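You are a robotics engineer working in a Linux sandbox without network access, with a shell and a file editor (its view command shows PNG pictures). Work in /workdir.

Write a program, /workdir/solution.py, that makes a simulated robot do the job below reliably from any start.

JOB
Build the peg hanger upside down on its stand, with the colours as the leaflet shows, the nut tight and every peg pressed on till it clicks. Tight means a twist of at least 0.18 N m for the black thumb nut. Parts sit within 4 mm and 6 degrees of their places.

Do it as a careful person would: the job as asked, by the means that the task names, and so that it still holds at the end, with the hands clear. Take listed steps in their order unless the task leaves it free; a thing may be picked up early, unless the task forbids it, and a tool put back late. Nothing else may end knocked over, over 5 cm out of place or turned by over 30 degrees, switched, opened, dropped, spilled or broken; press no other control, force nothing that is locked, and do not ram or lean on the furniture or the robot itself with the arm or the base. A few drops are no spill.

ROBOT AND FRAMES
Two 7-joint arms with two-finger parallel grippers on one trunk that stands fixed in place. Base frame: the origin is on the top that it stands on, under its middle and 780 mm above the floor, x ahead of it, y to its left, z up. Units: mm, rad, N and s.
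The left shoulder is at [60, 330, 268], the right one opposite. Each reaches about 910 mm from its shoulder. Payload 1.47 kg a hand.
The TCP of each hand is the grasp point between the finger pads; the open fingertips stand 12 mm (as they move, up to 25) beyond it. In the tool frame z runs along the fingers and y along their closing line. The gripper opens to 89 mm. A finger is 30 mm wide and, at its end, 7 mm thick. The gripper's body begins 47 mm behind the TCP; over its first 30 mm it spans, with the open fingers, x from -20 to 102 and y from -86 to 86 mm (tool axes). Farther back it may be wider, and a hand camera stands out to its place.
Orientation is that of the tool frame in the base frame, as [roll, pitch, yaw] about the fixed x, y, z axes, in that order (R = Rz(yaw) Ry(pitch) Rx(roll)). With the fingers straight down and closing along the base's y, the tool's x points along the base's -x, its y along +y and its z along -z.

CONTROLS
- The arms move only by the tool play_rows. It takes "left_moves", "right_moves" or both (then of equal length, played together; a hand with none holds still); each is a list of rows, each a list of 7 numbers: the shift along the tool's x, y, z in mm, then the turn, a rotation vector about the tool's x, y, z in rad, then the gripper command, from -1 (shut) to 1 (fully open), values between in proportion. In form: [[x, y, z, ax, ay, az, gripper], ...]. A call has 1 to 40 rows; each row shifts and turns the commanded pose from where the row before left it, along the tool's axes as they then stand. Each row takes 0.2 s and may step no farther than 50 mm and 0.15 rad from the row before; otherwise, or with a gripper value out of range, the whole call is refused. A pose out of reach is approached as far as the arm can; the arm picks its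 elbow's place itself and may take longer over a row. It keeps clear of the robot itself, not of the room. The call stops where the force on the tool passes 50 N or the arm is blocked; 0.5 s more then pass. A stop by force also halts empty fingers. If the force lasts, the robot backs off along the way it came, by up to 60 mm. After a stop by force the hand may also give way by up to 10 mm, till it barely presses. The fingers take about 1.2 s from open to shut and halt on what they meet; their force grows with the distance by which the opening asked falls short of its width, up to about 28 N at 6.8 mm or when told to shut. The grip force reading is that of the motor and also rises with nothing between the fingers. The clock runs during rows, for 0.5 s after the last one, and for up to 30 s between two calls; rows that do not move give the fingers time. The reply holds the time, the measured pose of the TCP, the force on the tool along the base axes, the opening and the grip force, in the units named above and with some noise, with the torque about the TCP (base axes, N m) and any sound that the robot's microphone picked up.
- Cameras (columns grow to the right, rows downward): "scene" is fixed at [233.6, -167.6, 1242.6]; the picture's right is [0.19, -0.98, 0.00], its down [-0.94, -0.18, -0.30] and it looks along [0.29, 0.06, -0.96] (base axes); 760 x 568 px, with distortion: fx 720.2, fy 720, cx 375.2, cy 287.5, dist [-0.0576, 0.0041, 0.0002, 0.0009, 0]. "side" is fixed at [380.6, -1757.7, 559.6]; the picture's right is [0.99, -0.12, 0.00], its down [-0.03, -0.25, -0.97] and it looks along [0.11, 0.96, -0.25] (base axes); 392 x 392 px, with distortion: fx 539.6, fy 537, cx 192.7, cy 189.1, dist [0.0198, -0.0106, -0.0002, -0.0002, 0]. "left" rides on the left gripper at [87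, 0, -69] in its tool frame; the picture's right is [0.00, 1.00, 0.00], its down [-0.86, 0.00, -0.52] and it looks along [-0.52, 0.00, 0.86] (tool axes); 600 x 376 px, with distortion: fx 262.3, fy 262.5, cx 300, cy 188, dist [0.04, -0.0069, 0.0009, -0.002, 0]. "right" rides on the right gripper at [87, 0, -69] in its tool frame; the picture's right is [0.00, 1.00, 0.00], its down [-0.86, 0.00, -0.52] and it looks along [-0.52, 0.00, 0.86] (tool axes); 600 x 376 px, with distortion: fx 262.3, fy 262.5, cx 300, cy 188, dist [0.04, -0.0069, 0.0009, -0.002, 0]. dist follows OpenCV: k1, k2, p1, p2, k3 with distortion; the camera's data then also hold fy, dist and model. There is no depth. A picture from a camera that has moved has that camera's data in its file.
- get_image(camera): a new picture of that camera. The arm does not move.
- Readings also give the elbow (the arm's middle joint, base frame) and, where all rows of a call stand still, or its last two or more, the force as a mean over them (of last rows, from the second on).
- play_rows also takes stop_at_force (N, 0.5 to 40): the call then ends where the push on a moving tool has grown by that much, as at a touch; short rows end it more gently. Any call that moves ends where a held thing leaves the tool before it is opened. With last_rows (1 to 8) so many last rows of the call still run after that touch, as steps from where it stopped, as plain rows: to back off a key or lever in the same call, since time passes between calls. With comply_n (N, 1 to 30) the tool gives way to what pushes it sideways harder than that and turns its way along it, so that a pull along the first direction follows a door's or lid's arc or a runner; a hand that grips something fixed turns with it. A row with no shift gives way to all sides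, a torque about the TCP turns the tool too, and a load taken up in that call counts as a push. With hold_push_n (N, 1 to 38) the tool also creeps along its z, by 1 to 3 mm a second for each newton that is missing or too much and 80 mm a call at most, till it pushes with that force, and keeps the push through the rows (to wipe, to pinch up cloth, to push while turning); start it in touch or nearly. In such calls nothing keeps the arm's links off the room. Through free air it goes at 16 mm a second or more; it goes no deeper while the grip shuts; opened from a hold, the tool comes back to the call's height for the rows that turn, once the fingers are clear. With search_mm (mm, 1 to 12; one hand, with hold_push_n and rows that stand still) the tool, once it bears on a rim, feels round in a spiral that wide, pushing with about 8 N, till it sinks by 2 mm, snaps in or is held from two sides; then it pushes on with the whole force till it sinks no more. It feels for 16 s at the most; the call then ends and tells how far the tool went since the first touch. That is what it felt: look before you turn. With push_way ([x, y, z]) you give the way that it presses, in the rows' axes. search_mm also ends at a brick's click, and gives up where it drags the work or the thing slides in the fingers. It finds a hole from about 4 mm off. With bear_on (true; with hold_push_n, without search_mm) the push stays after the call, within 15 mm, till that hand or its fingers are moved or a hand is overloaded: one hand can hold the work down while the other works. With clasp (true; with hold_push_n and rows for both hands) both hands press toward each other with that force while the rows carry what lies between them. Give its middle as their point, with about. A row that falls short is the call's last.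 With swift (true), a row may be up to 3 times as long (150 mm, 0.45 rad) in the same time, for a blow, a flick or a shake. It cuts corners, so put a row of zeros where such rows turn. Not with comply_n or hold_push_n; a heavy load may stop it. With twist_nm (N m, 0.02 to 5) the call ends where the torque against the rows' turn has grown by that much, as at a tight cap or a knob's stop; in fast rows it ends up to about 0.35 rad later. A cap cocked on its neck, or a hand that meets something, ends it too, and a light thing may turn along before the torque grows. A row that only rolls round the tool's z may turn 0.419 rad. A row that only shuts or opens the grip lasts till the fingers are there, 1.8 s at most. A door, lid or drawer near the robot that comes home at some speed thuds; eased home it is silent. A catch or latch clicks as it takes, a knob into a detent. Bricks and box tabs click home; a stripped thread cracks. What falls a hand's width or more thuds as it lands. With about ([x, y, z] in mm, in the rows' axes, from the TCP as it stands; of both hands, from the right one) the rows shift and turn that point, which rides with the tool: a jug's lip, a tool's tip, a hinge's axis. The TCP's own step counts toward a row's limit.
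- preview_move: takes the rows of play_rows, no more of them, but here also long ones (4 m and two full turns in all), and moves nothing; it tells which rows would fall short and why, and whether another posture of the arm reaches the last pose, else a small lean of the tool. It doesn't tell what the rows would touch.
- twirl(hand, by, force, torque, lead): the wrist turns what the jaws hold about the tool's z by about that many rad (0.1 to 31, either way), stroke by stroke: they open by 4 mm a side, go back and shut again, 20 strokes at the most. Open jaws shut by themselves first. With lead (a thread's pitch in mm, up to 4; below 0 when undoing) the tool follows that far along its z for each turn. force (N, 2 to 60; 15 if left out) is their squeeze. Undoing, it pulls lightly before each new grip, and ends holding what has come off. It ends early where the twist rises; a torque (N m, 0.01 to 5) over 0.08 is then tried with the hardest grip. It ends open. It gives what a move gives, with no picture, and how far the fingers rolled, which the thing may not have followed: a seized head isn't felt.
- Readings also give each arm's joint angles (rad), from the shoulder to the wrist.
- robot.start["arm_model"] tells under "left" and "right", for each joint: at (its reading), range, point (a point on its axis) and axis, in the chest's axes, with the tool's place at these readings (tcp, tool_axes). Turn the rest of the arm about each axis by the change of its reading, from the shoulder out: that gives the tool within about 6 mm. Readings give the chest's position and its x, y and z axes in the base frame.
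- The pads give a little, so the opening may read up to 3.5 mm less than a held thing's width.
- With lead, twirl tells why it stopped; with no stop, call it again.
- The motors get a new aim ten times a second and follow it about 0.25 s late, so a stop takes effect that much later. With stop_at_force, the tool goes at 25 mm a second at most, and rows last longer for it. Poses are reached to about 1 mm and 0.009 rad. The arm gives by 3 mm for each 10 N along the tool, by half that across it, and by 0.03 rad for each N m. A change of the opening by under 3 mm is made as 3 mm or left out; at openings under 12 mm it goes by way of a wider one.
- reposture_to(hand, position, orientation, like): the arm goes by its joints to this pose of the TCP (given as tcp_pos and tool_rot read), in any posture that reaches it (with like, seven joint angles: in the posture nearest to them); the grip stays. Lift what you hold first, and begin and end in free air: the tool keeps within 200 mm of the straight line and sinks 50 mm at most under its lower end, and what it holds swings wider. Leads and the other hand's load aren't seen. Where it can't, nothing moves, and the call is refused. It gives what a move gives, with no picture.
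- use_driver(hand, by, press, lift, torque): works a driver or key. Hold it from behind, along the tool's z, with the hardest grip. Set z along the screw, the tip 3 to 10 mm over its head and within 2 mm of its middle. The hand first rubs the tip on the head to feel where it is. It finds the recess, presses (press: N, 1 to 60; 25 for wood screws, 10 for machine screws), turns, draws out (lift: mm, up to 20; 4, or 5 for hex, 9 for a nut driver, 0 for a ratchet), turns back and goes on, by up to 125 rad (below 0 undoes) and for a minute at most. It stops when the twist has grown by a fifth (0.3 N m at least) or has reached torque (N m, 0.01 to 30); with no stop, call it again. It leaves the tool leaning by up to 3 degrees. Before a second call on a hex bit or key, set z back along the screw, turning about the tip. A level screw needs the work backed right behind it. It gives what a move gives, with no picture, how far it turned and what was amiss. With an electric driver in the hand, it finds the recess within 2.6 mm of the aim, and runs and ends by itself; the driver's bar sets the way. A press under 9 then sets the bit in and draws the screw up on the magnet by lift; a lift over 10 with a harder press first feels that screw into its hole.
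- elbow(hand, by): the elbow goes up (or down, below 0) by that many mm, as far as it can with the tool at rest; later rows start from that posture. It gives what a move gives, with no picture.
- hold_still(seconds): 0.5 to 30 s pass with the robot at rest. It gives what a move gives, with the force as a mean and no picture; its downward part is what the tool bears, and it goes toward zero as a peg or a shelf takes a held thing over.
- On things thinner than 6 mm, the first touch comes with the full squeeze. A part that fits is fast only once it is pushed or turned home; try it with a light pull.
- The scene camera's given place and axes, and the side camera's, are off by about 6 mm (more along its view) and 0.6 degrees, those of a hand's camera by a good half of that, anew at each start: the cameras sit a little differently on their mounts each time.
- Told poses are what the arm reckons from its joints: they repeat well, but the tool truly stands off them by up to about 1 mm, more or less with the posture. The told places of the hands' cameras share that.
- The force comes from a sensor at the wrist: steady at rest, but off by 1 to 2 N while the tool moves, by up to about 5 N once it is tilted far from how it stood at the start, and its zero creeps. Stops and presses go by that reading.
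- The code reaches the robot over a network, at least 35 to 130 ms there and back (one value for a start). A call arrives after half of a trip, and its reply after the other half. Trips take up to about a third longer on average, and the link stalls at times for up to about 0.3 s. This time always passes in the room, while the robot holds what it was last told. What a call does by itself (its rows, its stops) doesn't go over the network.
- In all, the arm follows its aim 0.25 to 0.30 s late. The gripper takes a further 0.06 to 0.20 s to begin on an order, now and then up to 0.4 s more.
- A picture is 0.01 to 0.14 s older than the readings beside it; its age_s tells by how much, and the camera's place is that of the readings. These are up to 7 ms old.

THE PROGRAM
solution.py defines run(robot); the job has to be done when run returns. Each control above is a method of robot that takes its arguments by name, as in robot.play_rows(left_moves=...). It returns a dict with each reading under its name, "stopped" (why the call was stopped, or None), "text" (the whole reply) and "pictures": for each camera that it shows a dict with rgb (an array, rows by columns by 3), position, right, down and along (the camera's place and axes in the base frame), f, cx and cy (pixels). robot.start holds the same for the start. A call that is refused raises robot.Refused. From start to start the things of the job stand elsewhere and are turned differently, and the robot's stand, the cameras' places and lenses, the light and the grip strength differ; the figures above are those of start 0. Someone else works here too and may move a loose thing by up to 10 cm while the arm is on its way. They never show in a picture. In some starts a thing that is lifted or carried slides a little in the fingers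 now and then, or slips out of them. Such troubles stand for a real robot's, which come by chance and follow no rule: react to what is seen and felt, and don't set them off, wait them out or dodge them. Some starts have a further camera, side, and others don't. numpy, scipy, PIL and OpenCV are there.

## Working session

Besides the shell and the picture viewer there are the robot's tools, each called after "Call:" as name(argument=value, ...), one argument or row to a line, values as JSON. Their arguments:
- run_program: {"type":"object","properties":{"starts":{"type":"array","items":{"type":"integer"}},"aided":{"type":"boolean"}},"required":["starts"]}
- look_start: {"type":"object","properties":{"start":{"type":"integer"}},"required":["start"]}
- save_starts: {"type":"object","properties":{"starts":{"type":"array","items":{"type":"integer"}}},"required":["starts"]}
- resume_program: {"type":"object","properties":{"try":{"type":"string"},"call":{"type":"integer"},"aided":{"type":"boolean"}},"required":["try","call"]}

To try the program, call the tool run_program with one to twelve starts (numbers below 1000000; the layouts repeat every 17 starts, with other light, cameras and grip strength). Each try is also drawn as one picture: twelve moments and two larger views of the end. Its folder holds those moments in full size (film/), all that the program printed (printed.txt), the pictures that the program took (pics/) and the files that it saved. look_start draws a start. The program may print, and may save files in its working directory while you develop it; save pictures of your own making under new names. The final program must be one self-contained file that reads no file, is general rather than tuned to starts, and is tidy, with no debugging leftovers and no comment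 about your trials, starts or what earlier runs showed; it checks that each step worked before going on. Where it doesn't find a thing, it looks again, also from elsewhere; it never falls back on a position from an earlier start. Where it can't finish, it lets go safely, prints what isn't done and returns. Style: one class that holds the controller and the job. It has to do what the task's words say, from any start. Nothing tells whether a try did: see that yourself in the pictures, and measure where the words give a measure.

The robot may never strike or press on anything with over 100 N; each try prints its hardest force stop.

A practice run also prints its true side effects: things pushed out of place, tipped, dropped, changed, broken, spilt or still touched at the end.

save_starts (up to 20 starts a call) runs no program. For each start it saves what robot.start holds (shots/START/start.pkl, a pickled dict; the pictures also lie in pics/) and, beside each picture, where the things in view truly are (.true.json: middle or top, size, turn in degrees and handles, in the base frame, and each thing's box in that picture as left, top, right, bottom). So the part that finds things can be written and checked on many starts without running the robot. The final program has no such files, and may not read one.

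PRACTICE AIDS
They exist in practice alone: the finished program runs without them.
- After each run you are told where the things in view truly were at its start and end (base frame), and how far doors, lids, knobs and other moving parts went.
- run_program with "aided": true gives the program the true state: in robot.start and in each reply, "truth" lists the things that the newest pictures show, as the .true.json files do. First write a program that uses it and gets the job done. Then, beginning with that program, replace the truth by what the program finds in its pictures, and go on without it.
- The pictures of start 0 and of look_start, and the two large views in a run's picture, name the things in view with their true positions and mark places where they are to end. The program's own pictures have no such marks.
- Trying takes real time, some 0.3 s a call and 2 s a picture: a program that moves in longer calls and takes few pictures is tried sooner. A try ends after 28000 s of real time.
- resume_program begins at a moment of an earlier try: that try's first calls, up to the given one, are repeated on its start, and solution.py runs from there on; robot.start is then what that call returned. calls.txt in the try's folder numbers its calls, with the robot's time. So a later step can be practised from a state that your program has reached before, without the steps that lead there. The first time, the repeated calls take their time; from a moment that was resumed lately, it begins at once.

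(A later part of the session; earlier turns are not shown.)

```bash
cd /workdir/dev; cat b_see.py
```

```text
    # Pictures

    @staticmethod
    def told_pose(picture):
        pose = frame(picture['position'])
        left, _, right = np.linalg.svd(np.array([picture[axis] for axis in ('right', 'down', 'along')]).T)
        pose[:3, :3] = left @ right
        return pose

    def take_view(self, camera='right'):
        """A new picture, with its colours measured against the board's wood."""
        picture = self.robot.get_image(camera=camera)['pictures'][camera]
        rgb = np.asarray(picture['rgb'], np.float32)
        red, green, blue = cv2.split(np.log(cv2.GaussianBlur(rgb, (0, 0), 0.7) + 8))
        tone = cv2.merge([red - green, blue - green, green])
        if camera not in self.wood:
            wood, pixels = np.float32([0.16, -0.3, 5.0]), tone[::4, ::4].reshape(-1, 3)
            for radius in (0.15, 0.1, 0.06, 0.06):
                near = (norm(pixels[:, :2] - wood[:2], axis=1) < radius) & (pixels[:, 2] > 4.3)
                wood = np.median(pixels[near], axis=0) if near.any() else wood
            self.wood[camera] = wood
        pose, riding = self.told_pose(picture), camera == 'right'
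        tool = pose @ inverse(self.camera_in_tool)
        return SimpleNamespace(
            pose=pose, riding=riding, tool=tool, rgb=rgb, tone=tone - self.wood[camera],
            focus=np.array([picture['f'], picture.get('fy', picture['f'])]),
            centre=np.array([picture['cx'], picture['cy']]), lens=picture.get('dist', (0, 0, 0, 0)),
            fingers=list(carry(tool, finger_blocks(self.width))) if riding else [])

    def camera(self, view, mount_error=None):
        if not view.riding:
            return view.pose
        return view.pose @ (self.mount_error if mount_error is None else mount_error)

    def project(self, view, points, mount_error=None):
        camera = self.camera(view, mount_error)
        local = (points - camera[:3, 3]) @ camera[:3, :3]
        x, y = np.moveaxis(local[..., :2] / np.maximum(local[..., 2:], 1.0), -1, 0)
        k1, k2, p1, p2 = view.lens[:4]
        square = np.minimum(x * x + y * y, 3.0)
        gain = 1 + k1 * square + k2 * square ** 2 + 2 * p1 * y + 2 * p2 * x
        return np.stack([x * gain + p2 * square, y * gain + p1 * square], -1) * view.focus + view.centre

    @staticmethod
    def sample(image, pixels):
        columns, rows = np.moveaxis(np.clip(pixels, -10, 5000).astype(np.float32), -1, 0)
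        return cv2.remap(image, columns, rows, cv2.INTER_LINEAR, borderMode=cv2.BORDER_REPLICATE)

    def in_sight(self, view, points, blocks=()):
        pixels = self.project(view, points)
        seen = ((pixels > 4) & (pixels < np.array(view.rgb.shape[1::-1]) - 5)).all(1)
        seen[seen] = ~hidden(self.camera(view)[:3, 3], points[seen], view.fingers + list(blocks))
        return seen

    def paint(self, views, points, colour, blocks=()):
        """How much each point of a grid shows the colour, and whether any view sees it."""
        total, weights = np.zeros((2,) + points.shape[:2], np.float32)
        for view in views:
            seen = self.in_sight(view, points.reshape(-1, 3), blocks).reshape(points.shape[:2])
            weight = seen * (300 / norm(points - view.pose[:3, 3], axis=2)) ** 3
            total += weight * COLOURS[colour](*cv2.split(self.sample(view.tone, self.project(view, points))))
            weights += weight
        return total / (weights + 1e-9), weights > 0

    def search(self, views, plane, xs, ys, colour, footprint, heights=(0,), yaws=(0,), blocks=(), step=2.0):
        """Places on a plane where the colour fills the footprint but not its surroundings, best first."""
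        x, y = np.meshgrid(np.arange(*xs, step), np.arange(*ys, step))
        layers = [self.paint(views, carry(plane, np.dstack([x, y, np.full_like(x, z)])), colour, blocks)
                  for z in heights]
        seen = np.any([layer[1] for layer in layers], axis=0).astype(np.float32)
        shown = np.min([np.where(layer[1], layer[0], 1) for layer in layers], axis=0) * seen
        length, width, radius = footprint
        span = np.arange(-((length + 6 * step) // step), (length + 6 * step) // step + 1) * step
        offsets = np.dstack(np.meshgrid(span, span))
        scores = []
        for yaw in yaws:
            beyond = abs(offsets @ spin(yaw)[:2, :2]) - (length - radius, width - radius)
            distance = norm(np.maximum(beyond, 0), axis=2) + np.minimum(beyond.max(2), 0) - radius
            (inside, inside_seen), (around, around_seen) = (
                [cv2.filter2D(image, -1, np.float32(mask / mask.sum()), borderType=cv2.BORDER_CONSTANT)
                 for image in (shown, seen)]
                for mask in (distance < -step / 2, (distance > 2 * step) & (distance < 5 * step)))
            scores.append(inside / np.maximum(inside_seen, 0.7) - around / np.maximum(around_seen, 0.3))
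        best, yaw_index = np.max(scores, axis=0), np.argmax(scores, axis=0)
        places = []
        while len(places) < 12 and best.max() > 0.25:
            at = np.unravel_index(best.argmax(), best.shape)
            place = frame((x[at], y[at], 0), yaws[yaw_index[at]] * Z)
            places.append(plane @ place)
            local = abs(carry(inverse(place), np.dstack([x, y, 0 * x])))
            best[(local[..., 0] < length + 8) & (local[..., 1] < width + 5)] = 0
        return places

    def outline(self, view, pose, shape, blocks):
        """The points in sight on a convex shape's outline, with their pixels and outward normals."""
        local = carry(inverse(self.camera(view)) @ pose, shape)
        if local[:, 2].min() < 15:
            return None
        flat = np.float32(local[:, :2] / local[:, 2:] * view.focus)
        ring = cv2.convexHull(flat, returnPoints=False)[:, 0]
        ring = np.append(ring, ring[0])
        along = np.append(0, np.cumsum(norm(np.diff(flat[ring], axis=0), axis=1)))
        stops = np.linspace(0, along[-1], int(np.clip(along[-1] / 3, 10, 160)), endpoint=False)
        before, points, after = (
            np.stack([np.interp((stops + shift) % along[-1], along, axis) for axis in shape[ring].T], 1)
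            for shift in (-1.5, 0, 1.5))
        first, pixels, last = (self.project(view, carry(pose, row)) for row in (before, points, after))
        keep = (unit(pixels - first) * unit(last - pixels)).sum(1) > 0.75
        keep &= self.in_sight(view, carry(pose, points), blocks)
        return (points[keep], pixels[keep], unit(last - first)[keep, ::-1] * (1, -1)) if keep.any() else None

    def edges(self, view, pixels, normals, colour, reach):
        """Where on each normal the edge of that colour lies, and how clear it is."""
        steps = np.arange(-reach - 3, reach + 3.1, 0.5)
        line = pixels[:, None] + normals[:, None] * steps[:, None]
        aside = (normals[:, ::-1] * (1, -1))[:, None]
        rgb, tone = (sum(self.sample(image, line + k * aside) for k in (-1, 0, 1)) / 3
                     for image in (view.rgb, view.tone))
        logs = np.log(rgb + 12)
        score = ramp(norm(logs[:, 4:-8] - logs[:, 8:-4], axis=2), 0.02, 0.8) ** 0.7
        if colour:
            share = COLOURS[colour](*cv2.split(tone))
            inner, outer = (share[:, :-12] + share[:, 3:-9]) / 2, (share[:, 9:-3] + share[:, 12:]) / 2
            score = 0.7 * (inner - outer) + 0.4 * score * inner * (inner > outer)
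        best = (score * (1 - 0.4 * (steps[6:-6] / reach) ** 2)).argmax(1)
        rows = np.arange(len(best))
        light = (rgb[rows[:, None], best[:, None] + np.arange(2, 11)] / 100) ** 2
        slope = np.einsum('nkc,nc->nk', np.diff(light, axis=1), light[:, -1] - light[:, 0])
        slope = np.maximum(slope - 0.4 * slope.max(1, keepdims=True), 0) + 1e-9
        offsets = steps[best + 6] + slope @ np.arange(-1.75, 2, 0.5) / slope.sum(1)
        return pixels + normals * offsets[:, None], ramp(score[rows, best], 0.12, 0.4)

    def align(self, views, outlines, pose, spread, reaches=(8, 5, 3, 2), blocks=(), calibrate=False):
        """Move a body until its outlines lie on the edges in the views.

        spread is how far each of its shifts and turns may be off, reaches how many pixels each round
        looks for edges. With calibrate, the error of the hand camera's mount is fitted as well.
        The result tells which share of the outlines was confirmed, in all and shape by shape.
        """
        edge_blur, mount_spread = 0.4, (6, 6, 6, 0.012, 0.012, 0.012) if calibrate else ()
        spread = np.concatenate([spread, mount_spread, [edge_blur]])
        state, fit = np.zeros(len(spread)), SimpleNamespace(pose=pose, support=0.0, count=0, shares={})

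        def poses(values):
            values = values * spread
            return pose @ frame(values[:3], values[3:6]), (
                frame(values[6:9], values[9:12]) if calibrate else self.mount_error)

        def misses(values):
            body, mount_error = poses(values)
            return edge_blur * values[-1] + np.concatenate([
                ((self.project(view, carry(body, points), mount_error) - found) * normals).sum(1)
                for view, points, found, normals in matches])

        for reach in reaches:
            matches, clarity, owners = [], [], []
            for view, (index, (shape, colour)) in itertools.product(views, enumerate(outlines)):
                line = self.outline(view, fit.pose, shape, blocks)
                if line:
                    points, pixels, normals = line
                    found, clear = self.edges(view, pixels, normals, colour, reach)
                    matches.append((view, points, found, normals))
                    clarity += list(clear)
                    owners += [index] * len(clear)
            if not matches:
                break
            miss, clarity, change = misses(state), np.array(clarity), np.zeros(len(state))
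            slopes = np.stack([misses(state + 1e-3 * step) - miss for step in np.eye(len(state))], 1) * 1e3
            for scale in np.geomspace(reach, max(0.2 * reach, 0.8), 6):
                weighted = slopes.T * 0.3 * clarity / (1 + ((miss + slopes @ change) / scale) ** 2) ** 2
                change = -np.linalg.solve(weighted @ slopes + np.eye(len(state)), weighted @ miss + state)
            state += change
            fit.pose, self.mount_error = poses(state)
            good = (abs(miss + slopes @ change) < 1.3) & (clarity > 0.3)
            fit.support, fit.count = good.mean(), good.sum()
            fit.shares = {index: good[np.equal(owners, index)].mean() for index in set(owners)}
        return fit

    # Finding things

    def fixed_blocks(self, but=None):
        """The stand, the leaflet and what is built so far."""
        blocks = list(carry(self.stand, STAND)) + list(carry(self.hub, HUB))
        if self.leaflet is not None:
            blocks += list(carry(self.leaflet, [SHEET, LEAFLET_PROP]))
        return blocks + self.blocks_of(without(self.built, but))

    @staticmethod
    def blocks_of(parts):
        return [corners for part in parts for corners in carry(part.pose, PARTS[part.name].blocks)]

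    def load_blocks(self):
        return list(carry(self.tool @ self.held.grip, PARTS[self.held.name].blocks)) if self.held else []

    def guess_stands(self, views):
        """Green discs of the hub's size with a wooden board round them, best first."""
        plate_level = frame((STAND_HEIGHT + BOARD_THICKNESS) * Z)
        x, y = np.meshgrid(np.arange(BOARD_X[0] - 35, BOARD_X[1] + 36, 10.0),
                           np.arange(BOARD_Y[0] - 35, BOARD_Y[1] + 36, 10.0))
        on_board = (x > BOARD_X[0]) & (x < BOARD_X[1]) & (y > BOARD_Y[0]) & (y < BOARD_Y[1])
        grid, guesses = np.dstack([x, y, np.full_like(x, -STAND_HEIGHT)]), []

        def board_score(pose):
            wood = self.paint(views, carry(pose, grid), 'wood')[0]
            return wood[on_board].mean() - wood[~on_board].mean()

        for place in self.search(views, plate_level, (100, 900), (-700, 700), 'green', (32, 32, 32), step=3.0)[:6]:
            for step, count in ((6 * DEGREE, 30), (DEGREE, 4)):
                place = max((place @ spin(k * step) for k in range(-count, count + 1)), key=board_score)
            guesses.append(place)
        return [place for place in sorted(guesses, key=board_score, reverse=True) if board_score(place) > 0.2]

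    def calibrate(self, views):
        """Fit the stand's place and the camera's mount together; True if the stand is confirmed."""
        rim = self.align(views, HUB_RIM, self.stand, (20, 20, 1, 0, 0, 0), (30, 15, 8, 3), calibrate=True)
        fit = self.align(views, STAND_OUTLINES, rim.pose, (20, 20, 2, 0, 0, 0.1), (14, 8, 5, 3, 2), calibrate=True)
        self.stand, self.hub = fit.pose, fit.pose @ frame(0.5 * Z, QUARTER / 2 * Z)
        return fit.support > 0.55 and self.measure_hub(views)

    def measure_hub(self, views, blocks=()):
        """The hub has some play in its stand, so it is measured anew by its rim and ribs."""
        blocks = self.blocks_of(self.built) + list(blocks)
        rim = self.align(views, HUB_RIM, self.hub, (1.5, 1.5, 0, 0, 0, 0), (5, 3), blocks)
        fit = self.align(views, HUB_OUTLINES, rim.pose, (1, 1, 0, 0, 0, 0.03), (3, 2, 2), blocks)
        if fit.support < 0.5 or fit.count < 8:
            return False
        self.hub = fit.pose
        return True

    def find_leaflet(self, views):
        """Its foot is where paper meets the board; the sheet's outline gives the rest."""
        blocks, half = list(carry(self.stand, STAND)), LEAFLET_WIDTH / 2
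        fits = []
        for place in self.search(views, self.board, (-450, 450), (20, 260), 'paper', (half, 30, 0),
                                 yaws=np.radians(np.arange(-20, 21, 2)), blocks=blocks, step=4.0)[:4]:
            guess = place @ frame(-30 * Y, LEAFLET_SLOPE * X)
            fits.append(self.align(views, [(SHEET, 'paper')], guess, (20, 10, 10, 0.05, 0.02, 0.05),
                                   (25, 15, 8, 4, 3), blocks))
        best = max(fits, key=lambda fit: fit.count, default=None)
        if best and best.support > 0.4:
            self.leaflet = best.pose
        return self.leaflet is not None

    def read_leaflet(self, views):
        """The peg colours from the middle outward, by their spread in the picture of the finished hanger."""
        x, y = np.meshgrid(np.arange(-66, 66, 0.7), np.arange(12, 98, 0.7))
        points, blocks = carry(self.leaflet, np.dstack([x, y, 0 * x])), list(carry(self.stand, STAND))
        hues, votes = {'red': 0, 'yellow': -62, 'blue': 118}, []
        for view in views:
            seen = self.in_sight(view, points.reshape(-1, 3), blocks).reshape(x.shape)
            if seen.mean() < 0.7:
                continue
            tone = self.sample(view.tone, self.project(view, points))
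            red, blue, _ = cv2.split(tone - np.median(tone[seen], axis=0))
            inked = seen & (np.hypot(red, blue) > 0.22)
            spreads = {}
            for colour, hue in hues.items():
                match = inked & (abs(wrap(np.arctan2(blue, red) - hue * DEGREE)) < 22 * DEGREE)
                match = cv2.erode(np.uint8(match), np.ones((3, 3))) > 0
                if match.sum() > 10:
                    spreads[colour] = np.ptp(np.percentile(x[match], (3, 97)))
            if len(spreads) == len(hues) and np.diff(sorted(spreads.values())).min() > 15:
                votes.append(tuple(sorted(spreads, key=spreads.get)))
        return max(votes, key=votes.count, default=None)

    def on_board(self, pose):
        x, y, _ = carry(inverse(self.board), pose[:3, 3])
        return BOARD_X[0] < x < BOARD_X[1] and BOARD_Y[0] < y < BOARD_Y[1]

    def rested(self, name, attitude, middle):
        """The part in that attitude with its middle over that point, resting on the board or the table."""
        outline = carry(attitude, PARTS[name].rough[0][0])
        ground = self.board[2, 3] - (0 if self.on_board(frame(middle)) else BOARD_THICKNESS)
        return shifted(attitude, (*(middle - outline.mean(0))[:2], ground - outline[:, 2].min()))

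    def examine(self, name, guess, views, blocks):
        """The part near the guess, lying level or propped on an edge; None if it is not there."""
        model = PARTS[name]
        corners, turning = model.rough[0][0], np.array(model.turning)

        def fine_fit(pose, spread):
            fits = [self.align(views, model.fine, pose @ spin(yaw), spread, (5, 4, 3, 2, 2), blocks)
                    for yaw in ((0, np.pi) if name == 'arm' else (0,))]
            for fit in fits:
                fit.score = (fit.support + np.mean(list(fit.shares.values()) or [0])) / 2 * (fit.count > 14)
            return max(fits, key=lambda fit: fit.score)

        rough = self.align(views, model.rough, guess, (6, 6, 6, *turning), (10, 7, 5, 3), blocks)
        if rough.support < 0.4:
            return None
        up = np.eye(3)[abs(rough.pose[2, :3]).argmax()]
        leaning = rough.pose[:3, :3] @ up * np.sign(rough.pose[2, :3] @ up)
        level = frame(turn=unit(np.cross(leaning, Z)) * np.arccos(min(leaning[2], 1))) @ rough.pose
        level = self.rested(name, level, carry(rough.pose, corners).mean(0))
        fit = fine_fit(level, (*(3 - 2.3 * up), *(turning * up)))
        pose, score = fit.pose, fit.score + 0.06
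        if score < 1:
            free = fine_fit(rough.pose, (3, 3, 3, *turning))
            rise = (carry(rough.pose, corners) - carry(level, corners))[:, 2]
            if free.score > score and (rise.max() > 4 or np.ptp(rise) > 6):
                pose, score = free.pose, free.score
        score -= 0 if self.on_board(pose) else 0.2
        return SimpleNamespace(name=name, pose=pose, score=score, views=views) if score > 0.62 else None

    def find(self, name, views, near=None, rise=0):
        """Note the loose parts of that name that lie so high over the board, and forget those that are gone."""
        model, wanted = PARTS[name], self.unbuilt(name)
        others = [part for part in self.loose if part.name != name]
        blocks = self.fixed_blocks() + self.blocks_of(others)
        xs, ys = np.add(BOARD_X, (-110, 110)), np.add(BOARD_Y, (-50, 110))
        if near is not None:
            xs, ys = (value + np.array([-190, 190]) for value in carry(inverse(self.board), near[:3, 3])[:2])

        def showing(pose):
            close = sorted(views, key=lambda view: apart(view.pose, pose))
            return [view for view in close if self.in_sight(view, carry(pose, [10 * Z]), blocks)[0]][:4]

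        found = [part for part in self.loose if part.name == name and (rise or not showing(part.pose))]
        for heights, footprint, attitudes in model.looks:
            if sum(part.score > 0.85 for part in found) >= wanted:
                break
            yaws = np.radians(np.arange(0, 180, 4)) if footprint[0] > footprint[1] else (0,)
            places = self.search(views, shifted(self.board, rise * Z), xs, ys, model.colour, footprint, heights, yaws,
                                 blocks)
            parts = [self.examine(name, shifted(self.rested(name, place @ attitude, place[:3, 3]), rise * Z),
                                  showing(place), blocks) for place in places[:wanted + 4] for attitude in attitudes]
            parts, found = sorted(filter(None, found + parts), key=lambda part: -part.score), []
            for part in parts:
                if not found or gap(self.blocks_of([part]), self.blocks_of(found)) > -4:
                    found.append(part)
        self.loose = others + found[:wanted]

    @staticmethod
    def misfit(name, first, second):
        """How far a part's corners lie apart in two poses."""
        corners = PARTS[name].blocks[0]
        return norm(carry(first, corners) - carry(second, corners), axis=1).max()

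    def fit_in_hand(self, view, grip, spread, reaches):
        """The held part's fit in the tool frame; it can only shift and turn between the pads."""
        pads = frame(15 * Z)
        in_pads = inverse(pads) @ grip
        outlines = [(carry(in_pads, shape), colour) for shape, colour in PARTS[self.held.name].fine]
        fit = self.align([view], outlines, view.tool @ pads, (spread, 0.5, spread, 0.004, spread / 40, 0.004), reaches)
        fit.pose = inverse(view.tool) @ fit.pose @ in_pads
        return fit

    def measure_grip(self, view):
        """Follow a slide in the fingers. From so close, only the change since the grip can be trusted."""
        part = self.held
        kept = self.fit_in_hand(view, part.seen_grip, 0.4, (3, 2, 2))
        slid = self.fit_in_hand(view, part.seen_grip, 4, (14, 9, 5, 3, 2))
        if slid.support > kept.support + 0.15 and slid.count > kept.count + 12:
            part.grip, part.seen_grip = slid.pose @ inverse(part.seen_grip) @ part.grip, slid.pose

    def fit_built(self, part, views, spread, reaches):
        """The fit of a part of the hanger; None if it is not seen near its last pose."""
        blocks = self.blocks_of(without(self.built, part)) + list(carry(self.hub, HUB[-1:])) + self.load_blocks()
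        fit = self.align(views, PARTS[part.name].fine, part.pose, spread, reaches, blocks)
        return fit if fit.support > 0.5 and fit.count > 14 else None

    def measure_built(self, part, views, spread=(1.5, 1.5, 0.3, 0, 0, 0.02), reaches=(6, 4, 3, 2, 2)):
        """Follow a part of the hanger, which may have shifted a little, with the pegs that it bears."""
        fit = self.fit_built(part, views, spread, reaches)
        if fit:
            part.pose = fit.pose
            for peg in self.pegs_on(part):
                peg.pose = self.place_of(peg.seat)
        return bool(fit)

    def measure_hanger(self, views):
        """Once the nut is tight the hanger is one body, which can turn and shift a little in the stand."""
        outlines = [(carry(inverse(self.hub) @ arm.pose, shape), colour)
                    for arm in self.built_parts('arm') for shape, colour in PARTS['arm'].fine]
        blocks = self.blocks_of(part for part in self.built if part.name != 'arm')
        fit = self.align(views, outlines, self.hub, (1.5, 1.5, 0, 0, 0, 0.04), (12, 8, 4, 2), blocks)
        if fit.support > 0.4:
            change, self.hub = fit.pose @ inverse(self.hub), fit.pose
            for part in self.built:
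                part.pose = change @ part.pose

    def measure_seat(self, seat, view):
        return self.measure_built(seat.on, [view]) if seat.on else self.measure_hub([view], self.load_blocks())

    def sits(self, part, views):
        """Whether a part is seen to lie level with its hole over its seat."""
        place, hole = self.place_of(part.seat), ARM_HOLE * X * (part.name == 'arm')
        if part.seat.on:
            part.pose = place
        part.pose = frame((*part.pose[:2, 3], place[2, 3]), heading(part.pose[:, 0]) * Z)
        fit = self.fit_built(part, views, (3, 3, 2, 0.01, 0.03, 0.05), (10, 7, 5, 3, 2, 2))
        if fit is None:
            return False
        corners = PARTS[part.name].blocks[0]
        height = abs(carry(fit.pose, corners) - carry(place, corners))[:, 2].max()
        if height > 3.5 or norm((carry(fit.pose, hole) - carry(place, hole))[:2]) > 4:
            part.pose = fit.pose
            return False
        part.pose = frame((*fit.pose[:2, 3], place[2, 3]), heading(fit.pose[:, 0]) * Z)
        self.measure_built(part, views, reaches=(3, 2))
        return True
```

```bash
cd /workdir/dev; cat c_move.py
```

```text
    # Moving

    def call(self, control, **arguments):
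        self.reading = getattr(self.robot, control)(**arguments)
        self.heard += ''.join(line for line in self.reading['text'].splitlines() if line.startswith('heard'))

    def play(self, poses, step=45.0, **options):
        """Move through the poses; False if the hand was stopped or fell short."""
        rows = rows_through([self.aim, *poses, poses[-1]], self.opening, step)
        for first in range(0, len(rows), 40):
            self.call('play_rows', right_moves=rows[first:first + 40], **options)
            if self.reading['stopped'] or 'out of reach' in self.reading['text']:
                break
        miss = apart(self.tool, poses[-1]) + 100 * norm(turn_of(inverse(self.tool) @ poses[-1]))
        arrived = miss < 6 and not self.reading['stopped']
        self.aim = poses[-1] if arrived else self.tool
        return arrived

    def creep(self, goal, step=5.0, force=6.0):
        """Go slowly from where the hand truly is to the goal; False if it touches something on the way."""
        self.aim = self.tool
        return self.play([goal], step, stop_at_force=force)

    def set_opening(self, opening):
        self.opening = min(opening, FULL_OPENING)
        self.call('play_rows', right_moves=rows_through([self.aim, self.aim], self.opening))

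    def wrist_of(self, tool):
        """The wrist's place, counted from the shoulder."""
        along = tool[:3, 2]
        behind = tool[:3, 3] - WRIST_BEHIND * along - self.shoulder
        return behind - WRIST_ASIDE * unit(behind - (behind @ along) * along)

    def bearing(self, tool):
        return heading(tool[:3, 3] - self.shoulder)

    def wrist_turn(self, tool):
        """Roughly the angle of the last joint."""
        return wrap(self.bearing(tool) - yaw_and_lean(tool)[0])

    def raised(self, tool, height):
        """The tool at that height, or as near to it as the arm reaches."""
        wrist = self.wrist_of(tool)
        headroom = np.sqrt(max((ARM_SPAN - 12) ** 2 - wrist[:2] @ wrist[:2], 0)) - wrist[2]
        return shifted(tool, max(min(height - tool[2, 3], headroom), 0) * Z)

    def room_at(self, tool, obstacles):
        """The distance of the hand, with what it holds, from the obstacles."""
        load = list(carry(self.held.grip, PARTS[self.held.name].blocks)) if self.held else []
        opening = self.width if self.held else max(self.width, self.opening)
        return gap(carry(tool, HAND + finger_blocks(opening) + load), obstacles)

    def level_line(self, goal):
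        """Poses from here to the goal that turn the wrist the way its range allows."""
        (yaw, lean), (_, last_lean) = yaw_and_lean(self.aim), yaw_and_lean(goal)
        joint = self.reading['right_joint angles'][6]
        turn = joint + wrap(self.wrist_turn(self.aim) - joint)
        swing = self.bearing(goal) - self.bearing(self.aim) + turn - self.wrist_turn(goal)
        count = int(max(apart(self.aim, goal) / 40, np.hypot(swing, norm(last_lean - lean)) / 0.13)) + 2
        return [shifted(pointing_down(yaw + share * swing, lean + share * (last_lean - lean)),
                        (1 - share) * self.aim[:3, 3] + share * goal[:3, 3]) for share in np.linspace(0, 1, count)]

    def travel(self, goal):
        """Go up, across at the lowest clear height, and down to the goal; False if that fails."""
        obstacles, loaded = self.obstacles(), bool(self.held)

        def tightness(route):
            return max(22 - min(self.room_at(pose, obstacles) for pose in route.poses), 0)

        for _ in range(3):
            line = self.level_line(goal)
            routes = [SimpleNamespace(cost=height / 100, poses=[self.raised(pose, height) for pose in line])
                      for height in (150, 185, 220, 255, 290, 340)]
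            route, _ = cheapest(routes, tightness)
            if self.play(route.poses[:1] + route.poses) and (apart(self.aim, goal) < 0.1 or self.play([goal], 30)):
                return True
            if loaded and not self.still_holding():
                break
        return False

    def reach_cost(self, *poses):
        """Ask the robot whether it gets through the poses, coming from above; infinite if not."""
        line = [self.raised(pose, 185) for pose in self.level_line(poses[0])]
        rows = rows_through([self.aim, *line[:-1:4], line[-1], *poses], self.opening, 1000, 1.0)
        return np.inf if 'fall short' in self.robot.preview_move(right_moves=rows)['text'] else 0

    def still_holding(self):
        if self.held and abs(self.width - self.held.width) > min(4, self.held.width / 2):
            print(f'The {self.held.name} part slipped out of the fingers.')
            self.held = None
        return bool(self.held)

    def park_left_hand(self):
        """The left hand is not needed; it waits high up beside its shoulder."""
        start, rest = self.pose_of('left'), self.shoulder * (1, -1, 1) + (300, 230, 150)
        if start[1, 3] < rest[1] - 60:
            risen = shifted(start, max(rest[2] - start[2, 3], 0) * Z)
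            poses = [start, risen, shifted(risen, (rest - start[:3, 3]) * (1, 1, 0))]
            self.call('play_rows', left_moves=rows_through(poses, self.reading['left_grip_width'], 35)[:40])

    def view_from(self, x, y, height, yaw, pitch):
        """Take a view with the camera at that place over the board, or higher where there is no room."""
        tool = pointing_down(yaw * DEGREE, pitch * DEGREE * Y)
        tool = self.board @ shifted(tool, (x, y, height) - carry(tool, self.camera_in_tool[:3, 3]))
        self.opening = FULL_OPENING
        while self.room_at(tool, self.obstacles()) < 15:
            tool = shifted(tool, 15 * Z)
        self.travel(tool)
        return self.take_view()

    # Planning

    def obstacles(self, but=None):
        return self.fixed_blocks(but) + self.blocks_of(without(self.loose, but))

    def strain(self, tool, fingers, obstacles):
        """How awkward a pose is for the room, the reach and the wrist; infinite where it cannot be taken."""
        span, turn = norm(self.wrist_of(tool)), abs(self.wrist_turn(tool))
        hand = carry(tool, HAND + fingers)
        if span > ARM_SPAN - 5 or turn > 2.9 or gap(hand, carry(self.board, GROUND)) < 0.7:
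            return np.inf
        way_in = [carry(backed(tool, HOVER, rise), HAND + fingers) for rise in (0, 50)]
        room = gap(np.concatenate([hand, *way_in]), obstacles)
        return np.inf if room < 0.5 else 60 * ramp(room, 3, 0.5) + 30 * (
            ramp(room, 14, 2) + ramp(span, ARM_SPAN - 45, ARM_SPAN) + ramp(span, 230, 130) + ramp(turn, 2.2, 2.9))

    def grasps(self, part):
        """The ways to grip a part, with the lowest corner of the pads just over its underside."""
        model, axes = PARTS[part.name], part.pose[:3, :3]
        upright = np.argmax(abs(axes[2]))
        down = -axes[:, upright] * np.sign(axes[2, upright])
        for (point, line, width, room, cost), side, pitch in itertools.product(model.handles, (1, -1), PITCHES):
            middle, across = carry(part.pose, point), side * axes @ line
            along = unit(across[2] * across - Z)
            attitude = np.eye(4)
            attitude[:3, :3] = np.transpose([np.cross(across, along), across, along]) @ frame(turn=pitch * Y)[:3, :3]
            slant, _, steepness = down @ attitude[:3, :3]
            if abs(across[2]) > 0.45 or steepness < 0.5:
                continue
            depth = min(((carry(part.pose, model.blocks[0]) - middle) @ down).max() - 2, room)
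            cost += 30 * abs(slant) + 20 * abs(across[2]) + 8 * (pitch < 0)
            if part.name == 'arm':
                cost += 15 * (attitude[:3, 0] @ axes[:, 0] > 0)
            for play, lift, offset, extra in FINGER_SETTINGS:
                aside = np.clip(39 * slant * (depth < 20) + offset, -13, 13)
                beyond = min((depth - lift - 15 * abs(slant) + aside * slant) / steepness, 11)
                if beyond > -3:
                    tool = shifted(attitude, middle - carry(attitude, (aside, 0, fingertip(width) - beyond)))
                    yield SimpleNamespace(cost=cost + extra, grip=inverse(tool) @ part.pose, width=width,
                                          opening=width + play)

    def grasp_strain(self, part, grasp, obstacles):
        tool = part.pose @ inverse(grasp.grip)
        repeats = sum(apart(tool, failed) + 80 * norm(turn_of(inverse(tool) @ failed)) < 25
                      for failed in self.failed_grasps)
        return 25 * repeats + self.strain(tool, finger_blocks(grasp.opening, fingertip(grasp.width)), obstacles)

    def grasp_cost(self, part, more_obstacles=()):
        obstacles = self.obstacles(but=part) + list(more_obstacles)
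        return cheapest(list(self.grasps(part)), lambda grasp: self.grasp_strain(part, grasp, obstacles))[1]

    def place_of(self, seat):
        return (seat.on.pose if seat.on else self.hub) @ seat.offset

    def best_seat(self, grasp, seats, obstacles, entry=None):
        """The seat that suits this grip best, and its cost; with the entry's height, the reach is asked too."""
        fingers = finger_blocks(grasp.width + 12, fingertip(grasp.width))

        def tool_at(seat):
            return shifted(self.place_of(seat), 1.5 * Z) @ inverse(grasp.grip)

        def reach_cost(seat):
            return 0 if entry is None else self.reach_cost(backed(tool_at(seat), LOOKOUT, entry + 10), tool_at(seat))

        return cheapest(seats, lambda seat: self.strain(tool_at(seat), fingers, obstacles), reach_cost)

    def plan(self, part, seats=()):
        """The best grasp that the arm can reach and that, if seats are given, fits one of them."""
        obstacles = self.obstacles(but=part)

        def reach_cost(grasp):
            tool = part.pose @ inverse(grasp.grip)
            return self.reach_cost(backed(tool, HOVER), tool)

        return cheapest(list(self.grasps(part)), lambda grasp: self.grasp_strain(part, grasp, obstacles),
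                        lambda grasp: self.best_seat(grasp, seats, obstacles)[1] if seats else 0, reach_cost)[0]

    def spare_seats(self, name):
        """Places on the board with room round them, clear of the hanger."""
        blocks, obstacles, spots = PARTS[name].blocks, self.obstacles(), []
        for x, y, yaw in itertools.product(range(-320, 321, 32), range(-150, 61, 30), (0, QUARTER)):
            place = frame((x, y, 0), yaw * Z)
            corners = carry(place, blocks[0])
            if (norm(corners[:, :2], axis=1).min() > 170 and abs(corners[:, 0]).max() < BOARD_X[1] - 15
                    and corners[:, 1].min() > BOARD_Y[0] + 15):
                place = self.board @ place
                room = gap(carry(place, blocks), obstacles)
                spots.append((100 - 2 * room + apart(place, self.tool) / 20, room, place))
        turns = [spin(k * np.pi) for k in range(2)] if name == 'arm' else [spin(k * QUARTER / 2) for k in range(8)]
        return [SimpleNamespace(cost=cost, on=SimpleNamespace(pose=place), offset=turn)
                for cost, room, place in spots if room > 12 for turn in turns]
```

```bash
cd /workdir/dev; cat d_job.py; cat z_debug.py
```

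```text
    # Handling parts

    def hunt(self, name, near):
        """Look for parts of that name from one place after another, beginning near the given pose."""
        here, views = carry(inverse(self.board), near[:3, 3])[:2], []
        for place in sorted(HIGH_VIEWS + SEARCH_VIEWS, key=lambda place: norm(here - place[:2])):
            views.append(self.view_from(*place))
            self.find(name, views[-4:])
            if self.missing(name) <= 0:
                return
        views = [self.view_from(*place) for place in HANGER_VIEWS]
        for rise in (STAND_HEIGHT + 4, STAND_HEIGHT + DISC_HEIGHT, STAND_HEIGHT + NUT_HEIGHT):
            self.find(name, views, self.stand, rise)

    def pegs_on(self, part):
        return [peg for peg in self.built if peg.seat.on is part]

    def built_parts(self, name):
        return [part for part in self.built if part.name == name]

    def unbuilt(self, name):
        return self.needed[name] - len(self.built_parts(name))

    def missing(self, name):
        return self.unbuilt(name) - sum(part.name == name for part in self.loose)

    def close_on(self, part, grasp):
        """Come down and shut the fingers on a part; where that fails, rise again."""
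        tool = part.pose @ inverse(grasp.grip)
        if self.creep(backed(tool, HOVER - 10)) and self.creep(backed(tool, 18)) and self.creep(tool, 3):
            self.set_opening(0)
            if abs(self.width - grasp.width) < 4:
                error = inverse(self.tool) @ tool
                part.grip, part.width = frame(error[:3, 3] * (1, 0, 1), turn_of(error) * Y) @ grasp.grip, self.width
                self.held = part
                return True
            self.set_opening(grasp.opening)
        self.failed_grasps.append(tool)
        self.play([backed(tool, HOVER)], 15)
        return False

    def hover(self, part, grasp):
        tool, self.opening = part.pose @ inverse(grasp.grip), grasp.opening
        if self.travel(backed(tool, HOVER)):
            return True
        self.failed_grasps.append(tool)
        return False

    def pick(self, part, seats=()):
        """Look at the part from close by, grip it and lift it; False if it has moved or the grip failed."""
        grasp = self.plan(part, seats) or (seats and self.plan(part))
        if not grasp:
            self.loose = without(self.loose, part)
        if not (grasp and self.hover(part, grasp)):
            return False
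        view, obstacles = self.take_view(), self.obstacles(but=part)
        seen = self.examine(part.name, part.pose, [view], obstacles)
        if seen is None:
            self.loose = without(self.loose, part)
            self.find(part.name, [view], part.pose)
            return False
        if min(abs(pose[2, :3]).max() for pose in (part.pose, seen.pose)) < np.cos(5 * DEGREE):
            seen = self.examine(part.name, part.pose, [view, *part.views[:3]], obstacles) or seen
        moved, part.pose, part.views = self.misfit(part.name, part.pose, seen.pose), seen.pose, seen.views
        if moved > 6 or self.grasp_strain(part, grasp, obstacles) == np.inf:
            return False
        if self.close_on(part, grasp):
            self.loose = without(self.loose, part)
            part.seen_grip = self.fit_in_hand(self.take_view(), part.grip, 2, (8, 5, 3, 2)).pose
            return self.lift()
        view = self.take_view()
        for name in self.needed:
            self.find(name, [view], part.pose)
        return False

    def lift(self):
        """Raise the gripped part, then draw back along the fingers or, where that is tighter, straight up."""
        if self.play([backed(self.aim, 0, 12)], 4):
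            obstacles = self.obstacles()
            ways = [[backed(self.aim, share * back, share * rise) for share in (0.3, 0.6, 1)]
                    for back, rise in ((HOVER - 12, 0), (0, HOVER - 12))]
            self.play(max(ways, key=lambda way: min(6, *(self.room_at(pose, obstacles) for pose in way)))[-1:], 15)
        return self.still_holding()

    def fetch(self, name, seats=()):
        """Get a part of that name into the hand, first of all one that lies astray on the hanger."""
        for _ in range(8):
            if self.missing(name) > 0:
                self.hunt(name, self.tool)
            parts = [part for part in self.loose if part.name == name]
            if not parts:
                raise RuntimeError(f'no {name} part is to be seen')
            astray = [part for part in parts if part.pose[2, 3] > self.stand[2, 3] - 20]
            if self.pick(min(astray or parts, key=self.grasp_cost), seats):
                return
        raise RuntimeError(f'the {name} part could not be picked up')

    def lower(self, place, entry):
        """Bring the held part down on a place; how high over it the part comes to bear.

        Each of the short legs before the entry makes up for the error that the last one left.
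        """
        goal = place @ inverse(self.held.grip)
        if all(self.creep(backed(goal, 0, entry + rise), step, force)
               for rise, step, force in ((14, 5, 5), (8, 3, 4), (4.5, 2, 4), (1.5, 1.5, 4))):
            self.creep(backed(goal, 0, -6), 1.0, 3)
        return self.tool[2, 3] - goal[2, 3]

    def feel_in(self):
        """Bear on the rim that the held part has met and feel round for the way in; how far it sank."""
        start = self.aim = self.tool
        self.call('play_rows', right_moves=rows_through([start] * 4, self.opening), hold_push_n=8, search_mm=4,
                  push_way=(-start[2, :3]).tolist())
        self.aim = self.tool
        return start[2, 3] - self.tool[2, 3]

    def release(self):
        """Let the held part go and draw back to where the camera sees it."""
        part, self.held = self.held, None
        part.pose = self.tool @ part.grip
        self.set_opening(part.width + 12)
        self.aim = self.tool
        self.play([backed(self.aim, 0, 20)], 5)
        self.play([backed(self.aim, HOVER - 10)], 20)
        return part

    def put_aside(self):
        """Set the held part down upright where there is room to grip it anew."""
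        part = self.held
        seat, _ = self.best_seat(part, self.spare_seats(part.name), self.obstacles(), 0)
        if seat is None:
            raise RuntimeError(f'there is no room to set the {part.name} part down')
        if self.travel(backed(self.place_of(seat) @ inverse(part.grip), 0, HOVER)):
            self.measure_grip(self.take_view())
            self.lower(self.place_of(seat), 0)
        if self.still_holding():
            self.loose.append(self.release())

    def insert(self, seats):
        """Bring the held part onto the seat that suits its grip best; that seat, or None."""
        part, entry = self.held, PARTS[self.held.name].entry
        for nudge in NUDGES:
            seat, _ = self.best_seat(part, seats, self.obstacles(), entry)
            if seat is None:
                break
            lookout = backed(self.place_of(seat) @ inverse(part.grip), LOOKOUT, entry + 10)
            near = any(nudge) and apart(self.aim, lookout) < 110
            if not (self.play([lookout], 20) if near else self.travel(lookout)):
                seats = without(seats, seat)
            elif self.still_holding():
                view = self.take_view()
                self.measure_grip(view)
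                self.measure_seat(seat, view)
                self.heard = ''
                height = self.lower(self.place_of(seat) @ frame((*nudge, 0)), entry)
                for _ in range(2):
                    if self.still_holding() and SEATED < height < entry + 2 and not self.clicked:
                        height -= self.feel_in()
                if self.still_holding() and (height < SEATED or self.clicked):
                    return seat
                self.play([backed(self.aim, 0, max(entry + 10 - height, 5))], 4)
            if not self.still_holding():
                break
        return None

    def press(self):
        """Push down harder and harder till the peg clicks, giving way to the sideways load."""
        start, unloaded, pushed = self.tool, self.force, np.zeros(3)
        load = np.zeros(3)
        while not self.clicked and load[2] < PRESS_LIMIT and start[2, 3] - self.tool[2, 3] < 6:
            shift = np.append(load[:2] / 2, -3.5)
            self.push(shift)
            pushed += shift
            load = self.force - unloaded
        self.push(-pushed)
        self.aim = self.tool
        return self.clicked

    def push(self, shift):
        rows = rows_through([self.aim] + [shifted(self.aim, shift)] * 3, self.opening, 6)
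        self.call('play_rows', right_moves=rows)

    def press_from_above(self, peg):
        """Press on the top of a peg with shut fingers, where the grip on its sides has not made it click."""
        top = carry(peg.pose, (PARTS[peg.name].height + fingertip(0)) * Z)
        tool, self.opening = shifted(pointing_down(self.bearing(peg.pose)), top), 0
        if self.travel(backed(tool, 25)):
            self.creep(backed(tool, -6), 2, 3)
            self.press()
            self.play([backed(self.aim, 25)], 10)
        return self.clicked

    def skew(self, pose):
        """How far an arm points off its aim. Tightening turns the hub to the end of its play, but not the arms."""
        return wrap(heading(pose[:, 0]) - heading(self.stand[:, 0]) - QUARTER / 2, QUARTER) + HUB_PLAY * (not self.tight)

    def swing(self, pivot, angle):
        """Turn what the hand holds about an upright axis."""
        self.creep(frame(pivot) @ spin(angle) @ frame(-pivot) @ self.tool, 1, 10)

    def aim_arm(self):
        """Swing the loose arm in the hand about its pin."""
        pose = self.tool @ self.held.grip
        self.swing(carry(pose, ARM_HOLE * X), -self.skew(pose))

    def inspect(self):
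        """Look at the hanger from two sides and measure it anew; the parts that are not seen on their seats."""
        views = [self.view_from(*place) for place in HANGER_VIEWS]
        if self.tight:
            self.measure_hanger(views)
        else:
            self.measure_hub(views)
        return [part for part in self.built if not self.sits(part, views)]

    def mount(self, name):
        """Fetch a part, put it on a free seat and see that it sits there."""
        for _ in range(6):
            seats = self.free_seats(name)
            self.fetch(name, seats)
            seat = self.insert(seats)
            if seat is None:
                if self.held:
                    self.put_aside()
                continue
            if name == 'arm':
                self.aim_arm()
            clicked = name in PEG_COLOURS and self.press()
            part = self.release()
            part.seat = seat
            self.built.append(part)
            if all(part is not other for other in self.inspect()) or clicked:
                part.fast = name not in PEG_COLOURS or clicked or self.press_from_above(part)
                return
            self.loose.append(self.built.pop())
        raise RuntimeError(f'the {name} part does not go onto its seat')

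    # The job

    def survey(self):
        """Find the stand and the parts, and read the pegs' colours off the leaflet."""
        for camera in ('scene', 'right', 'scene'):
            for guess in self.guess_stands([self.take_view(camera)])[:2]:
                self.stand = self.hub = guess
                self.wood, self.mount_error = {}, np.eye(4)
                views = [self.view_from(*place) for place in HIGH_VIEWS + HUB_VIEWS]
                colours = self.calibrate(views) and self.find_leaflet(views) and self.read_leaflet(views)
                if colours:
                    self.needed.update(zip(colours, (1, 4, 4)))
                    for name in self.needed:
                        self.find(name, views)
                    return
        raise RuntimeError('the stand and the leaflet are not to be seen')

    def clear_round_stand(self):
        """Move the parts aside that the hand could not reach well once the arms are on."""
        arms = self.blocks_of(SimpleNamespace(name='arm', pose=self.hub @ offset) for offset in ARM_SEATS)

        def hemmed_in(part):
            return part.name not in PEG_COLOURS and self.grasp_cost(part, arms) > max(45, self.grasp_cost(part) + 10)

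        for _ in range(12):
            for name in self.needed:
                if self.missing(name) > 0:
                    self.hunt(name, self.board @ frame(BOARD_X[0] * X))
            part = min(filter(hemmed_in, self.loose), key=self.grasp_cost, default=None)
            if part is None:
                break
            if self.pick(part):
                self.put_aside()

    def bears_twist(self):
        """Grip the nut and turn it on slowly; True if it stands the proof torque."""
        self.set_opening(0)
        self.call('play_rows', right_moves=[[0, 0, 0, 0, 0, 0.004, -1]] * 40, twist_nm=PROOF_TORQUE)
        self.aim = self.tool
        return 'torque grew' in (self.reading['stopped'] or '')

    def tighten(self):
        """Run the nut down the thread, gripping it anew about its measured axis each time."""
        nut, = self.built_parts('nut')
        for _ in range(9):
            tool = shifted(pointing_down(self.bearing(nut.pose)), nut.pose[:3, 3] + (fingertip(28) + 4) * Z)
            self.opening = 42
            if not (self.travel(backed(tool, HOVER)) and
                    self.measure_built(nut, [self.take_view()], (1.5, 1.5, 1, 0, 0, 0))):
                continue
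            tool[:3, 3] = nut.pose[:3, 3] + (fingertip(28) + 4) * Z
            if self.creep(backed(tool, 25)) and self.creep(backed(tool, 10), 3) and self.creep(tool, 2):
                self.call('twirl', hand='right', by=13, lead=THREAD_PITCH, torque=NUT_TORQUE)
                self.aim, self.opening = self.tool, self.width
                travel = nut.pose[2, 3] - self.hub[2, 3] - NUT_HEIGHT
                sunk = min(self.reading['fingers rolled'] * THREAD_PITCH / (2 * np.pi), travel)
                nut.pose = shifted(nut.pose, -sunk * Z)
                self.tight = 'torque asked for' in self.reading['text'] and travel - sunk < 2.5 and self.bears_twist()
                self.set_opening(42)
            self.play([backed(self.aim, HOVER)], 15)
            if self.tight:
                nut.seat.offset = frame(NUT_HEIGHT * Z, -QUARTER / 2 * Z)
                nut.pose = self.place_of(nut.seat)
                self.inspect()
                return
        raise RuntimeError('the nut does not come tight')

    def straighten(self):
        """Swing the arms, the worst first, till all point the right way; False if one keeps pointing off.

        A clamped arm takes the hanger along. It is led by its outer peg to the end of the hub's play,
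        where it lines up with the hub, and from there back to the middle.
        """
        for _ in range(8):
            arm = max(self.built_parts('arm'), key=lambda arm: abs(self.skew(arm.pose)))
            skew, handle = self.skew(arm.pose), [arm, *self.pegs_on(arm)][-1]
            if abs(skew) < SKEW_LIMIT:
                return True
            grasp = self.plan(handle)
            if grasp and self.hover(handle, grasp) and self.close_on(handle, grasp):
                if self.tight:
                    for angle in (-skew - np.sign(skew) * HUB_PLAY, np.sign(skew) * HUB_PLAY):
                        self.swing(self.hub[:3, 3], angle)
                else:
                    self.aim_arm()
                self.release()
            self.inspect()
        return False

    def free_seats(self, name):
        """The seats for the next part of that name; a peg is best turned as the leaflet draws it."""
        def seats(on, offset, turns, cost=0):
            return [SimpleNamespace(on=on, offset=offset @ spin(turn * DEGREE), cost=cost) for turn in turns]

        if name == 'arm':
            return seats(None, ARM_SEATS[len(self.built)], (0,))
        if name not in PEG_COLOURS:
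            return seats(None, frame({'disc': DISC_HEIGHT, 'nut': THREAD_START}[name] * Z), range(0, 360, 15))
        ring = [colour for colour in self.needed if colour in PEG_COLOURS].index(name)
        stud = frame((ARM_STUDS[ring - 1], 0, PARTS['arm'].height) if ring else (STEM_HEIGHT - NUT_HEIGHT) * Z)
        return [seat for on in self.built_parts('arm' if ring else 'nut')
                if all(peg.name != name for peg in self.pegs_on(on))
                for seat in seats(on, stud, (0, 180)) + seats(on, stud, (45, 90, 135, 225, 270, 315), 50)]

    def build(self):
        """The leaflet's steps: the arms, the disc, the nut, then the pegs from the middle outward."""
        if self.leaflet is None:
            self.park_left_hand()
            self.survey()
        for name in self.needed:
            while self.unbuilt(name):
                if name == 'arm':
                    self.clear_round_stand()
                self.mount(name)
            if name == 'nut' and not self.tight:
                self.straighten()
                self.tighten()
        self.straighten()

    def withdraw(self):
        """Set down what the hand still holds and take the hand well clear."""
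        if self.still_holding():
            try:
                self.put_aside()
            except RuntimeError:
                self.lower(self.rested(self.held.name, self.tool @ self.held.grip, self.tool[:3, 3]), 0)
                self.release()
        if self.stand is not None:
            self.view_from(*HIGH_VIEWS[0])

    def run(self):
        try:
            self.build()
            print('The peg hanger is built.')
        except (RuntimeError, self.robot.Refused) as trouble:
            left = [f'{self.unbuilt(name)} x {name}' for name in self.needed if self.unbuilt(name)]
            print(f'Not done, because {trouble}. Not mounted: {", ".join(left) or "nothing"}.',
                  'The nut is tight.' if self.tight else 'The nut is not tight.')
        self.withdraw()


def run(robot):
    PegHangerBuilder(robot).run()


# ---- development only ----
import sys, pickle, time, traceback, os
np.set_printoptions(precision=2, suppress=True, linewidth=200)
class _Robot:
    def __init__(s, robot):
        s.r=robot; s.start=robot.start; s.Refused=robot.Refused; s.n=0; s.pics=0; s.log=[]; s.truth=robot.start.get('truth',[])
    def __getattr__(s, name):
        def f(**k):
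            r=getattr(s.r,name)(**k); s.n+=name!='preview_move'; s.pics+=name=='get_image'
            if r.get('truth'): s.truth=r['truth']
            d={a:b for a,b in r.items() if a!='pictures'}
            if name=='get_image': d['pictures']={c:{**p,'rgb':cv2.imencode('.png',np.asarray(p['rgb'],np.uint8))[1]} for c,p in r['pictures'].items()}
            s.log.append((name,k,d))
            if name=='preview_move':
                if 'short' in r['text']: _out('  preview:',r['text'][28:150])
            elif name!='get_image':
                ex=' | '.join(l for l in r['text'].split('\n') if not l.startswith(('time','left_','right_','chest','right joints','left joints')))
                ex=ex.replace("the force on the tool changed by as much as was asked; the commanded pose now lies on the row's line, as far along as the tool got",'touch')
                _out('  #%d %s t%.0f'%(s.n,name[:5],r['time']),r['right_tcp_pos'],'F',r['right_ft_force'],'w',r['right_grip_width'],'j7 %.2f'%r['right_joint angles'][6],ex)
            return r
        return f
_depth=[0]; _file=open('trace.txt','w'); _state={}
def _out(*a): print(' '*_depth[0]+' '.join(str(x) for x in a),file=_file,flush=True)
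def _f(x):
    if isinstance(x,np.ndarray) and x.shape==(4,4):
        if x[2,2]<-0.3:
            y,l=yaw_and_lean(x); return 'T(%.1f %.1f %.1f y%.1f p%.0f r%.0f)'%(*x[:3,3],y/DEGREE,l[1]/DEGREE,l[0]/DEGREE)
        return 'P(%.1f %.1f %.1f y%.1f t%.1f)'%(*x[:3,3],heading(x[:,0])/DEGREE,np.arccos(min(x[2,2],1))/DEGREE)
    if isinstance(x,SimpleNamespace):
        if hasattr(x,'name'): return x.name+_f(x.pose)+('s%.2f'%x.score if hasattr(x,'score') else '')
        if hasattr(x,'opening'): return 'grasp(c%.0f o%.0f %s)'%(x.cost,x.opening,_f(inverse(x.grip)))
        if hasattr(x,'offset'): return 'seat'+_f(_state['b'].place_of(x))
        if hasattr(x,'support'): return 'fit(%s %.2f n%d)'%(_f(x.pose),x.support,x.count)
        return '.'
    if isinstance(x,(list,tuple)): return '[%d]'%len(x) if len(x)>3 else '['+' '.join(_f(y) for y in x)+']'
    if isinstance(x,float): return '%.2f'%x
    return str(x) if not isinstance(x,np.ndarray) else '~'
def _true(name,pose):
    c=carry(pose,[0,0,10 if name=='arm' else PARTS[name].height/2]); tt=[t for t in _state['b'].robot.truth if name+' ' in t['name']+' ']
    if not tt: return ''
    t=min(tt,key=lambda t:norm(t['centre']-c)); return 'TRUE %s y%s t%s d%s'%(t['centre'],t['yaw'],t['tilt'],(t['centre']-c).round(1))
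def _wrap(name,extra=None,enter=False):
    g=getattr(PegHangerBuilder,name,None)
    if g is None: return
    def f(s,*a,**k):
        t0=time.process_time()
        if enter: _out('>',name,*[_f(x) for x in a],'call',s.robot.n); _depth[0]+=1
        if name in('mount','tighten','straighten'): _snap(s)
        if name!='measure_built' or sys._getframe(1).f_code.co_name!='sits': _state['last']=_state['fits']=[]
        try: r=g(s,*a,**k)
        finally: _depth[0]-=enter
        if name=='measure_built' and sys._getframe(1).f_code.co_name=='sits': return r
        if name=='inspect': _out('  skews',np.round([s.skew(a.pose)/DEGREE for a in s.built_parts('arm')],1),'hub',np.round((inverse(s.stand)@s.hub)[:2,3],1),'TRUE',sorted((round(t['yaw']/90+3)%4,int(wrap(t['yaw'],90))) for t in s.robot.truth if 'hanger arm' in t['name'] and 95<t['centre'][2]<101),[t['yaw']-45 for t in s.robot.truth if 'hub' in t['name']])
        if name=='examine' and sys._getframe(1).f_code.co_name!='pick': return r
        _out('<' if enter else '=',name,*([] if enter else [_f(x) for x in a[:1]]),'->',_f(r),extra(s,a,r) if extra else '','pic',s.robot.pics,'%.1fs'%(time.process_time()-t0))
        return r
    setattr(PegHangerBuilder,name,f)
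_snaps={}
def _snap(s):
    ps=s.loose+s.built; vs=[p.views for p in ps]
    for p in ps: p.views=[]
    _snaps[s.robot.n]=pickle.dumps({k:v for k,v in s.__dict__.items() if k!='robot'})
    for p,v in zip(ps,vs): p.views=v
_align=PegHangerBuilder.align
def _al(s,*a,**k):
    r=_align(s,*a,**k); _state.setdefault('fits',[]).append(r); return r
PegHangerBuilder.align=_al
_fits=lambda s,a,r:' '.join(_f(x) for x in _state['fits'][-3:])
for _n in ('mount','fetch','pick','insert','put_aside','hunt','tighten','survey','clear_round_stand','press','straighten','inspect','press_from_above'): _wrap(_n,enter=True)
for _n in ('plan','lower','feel_in','travel','calibrate','find_leaflet','read_leaflet','release'): _wrap(_n)
_wrap('find',lambda s,a,r:' '.join(_f(p)+' '+_true(p.name,p.pose) for p in s.loose if p.name==a[0]))
_wrap('measure_grip',lambda s,a,r:' '.join('%.2f n%d'%(f.support,f.count) for f in _state['fits'])+' slid '+str((_state['fits'][-1].pose-_state['fits'][0].pose)[:3,3].round(1))+' now '+_f(s.tool@s.held.grip)+_true(s.held.name,s.tool@s.held.grip) if s.held else '')
_wrap('measure_hanger',_fits);_wrap('examine',lambda s,a,r:_true(r.name,r.pose) if r else '');_wrap('bears_twist',lambda s,a,r:s.reading['right_wrist_torque']);_wrap('measure_hub',_fits);_wrap('measure_built',lambda s,a,r:_fits(s,a,r)+_true(a[0].name,a[0].pose));_wrap('sits',lambda s,a,r:_f(_state['last'][0])+_true(a[0].name,a[0].pose));_wrap('swing',lambda s,a,r:'%.2f'%(a[1]/DEGREE))
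def run(robot):
    r=_Robot(robot); b=_state['b']=PegHangerBuilder(r)
    try: b.run()
    except Exception: print(traceback.format_exc()[-700:])
    finally:
        print('calls',r.n,'pics',r.pics,'time',b.reading['time'],'cpu %.0f'%time.process_time())
        pickle.dump((r.start,r.log,_snaps),open('log.pkl','wb'))
```

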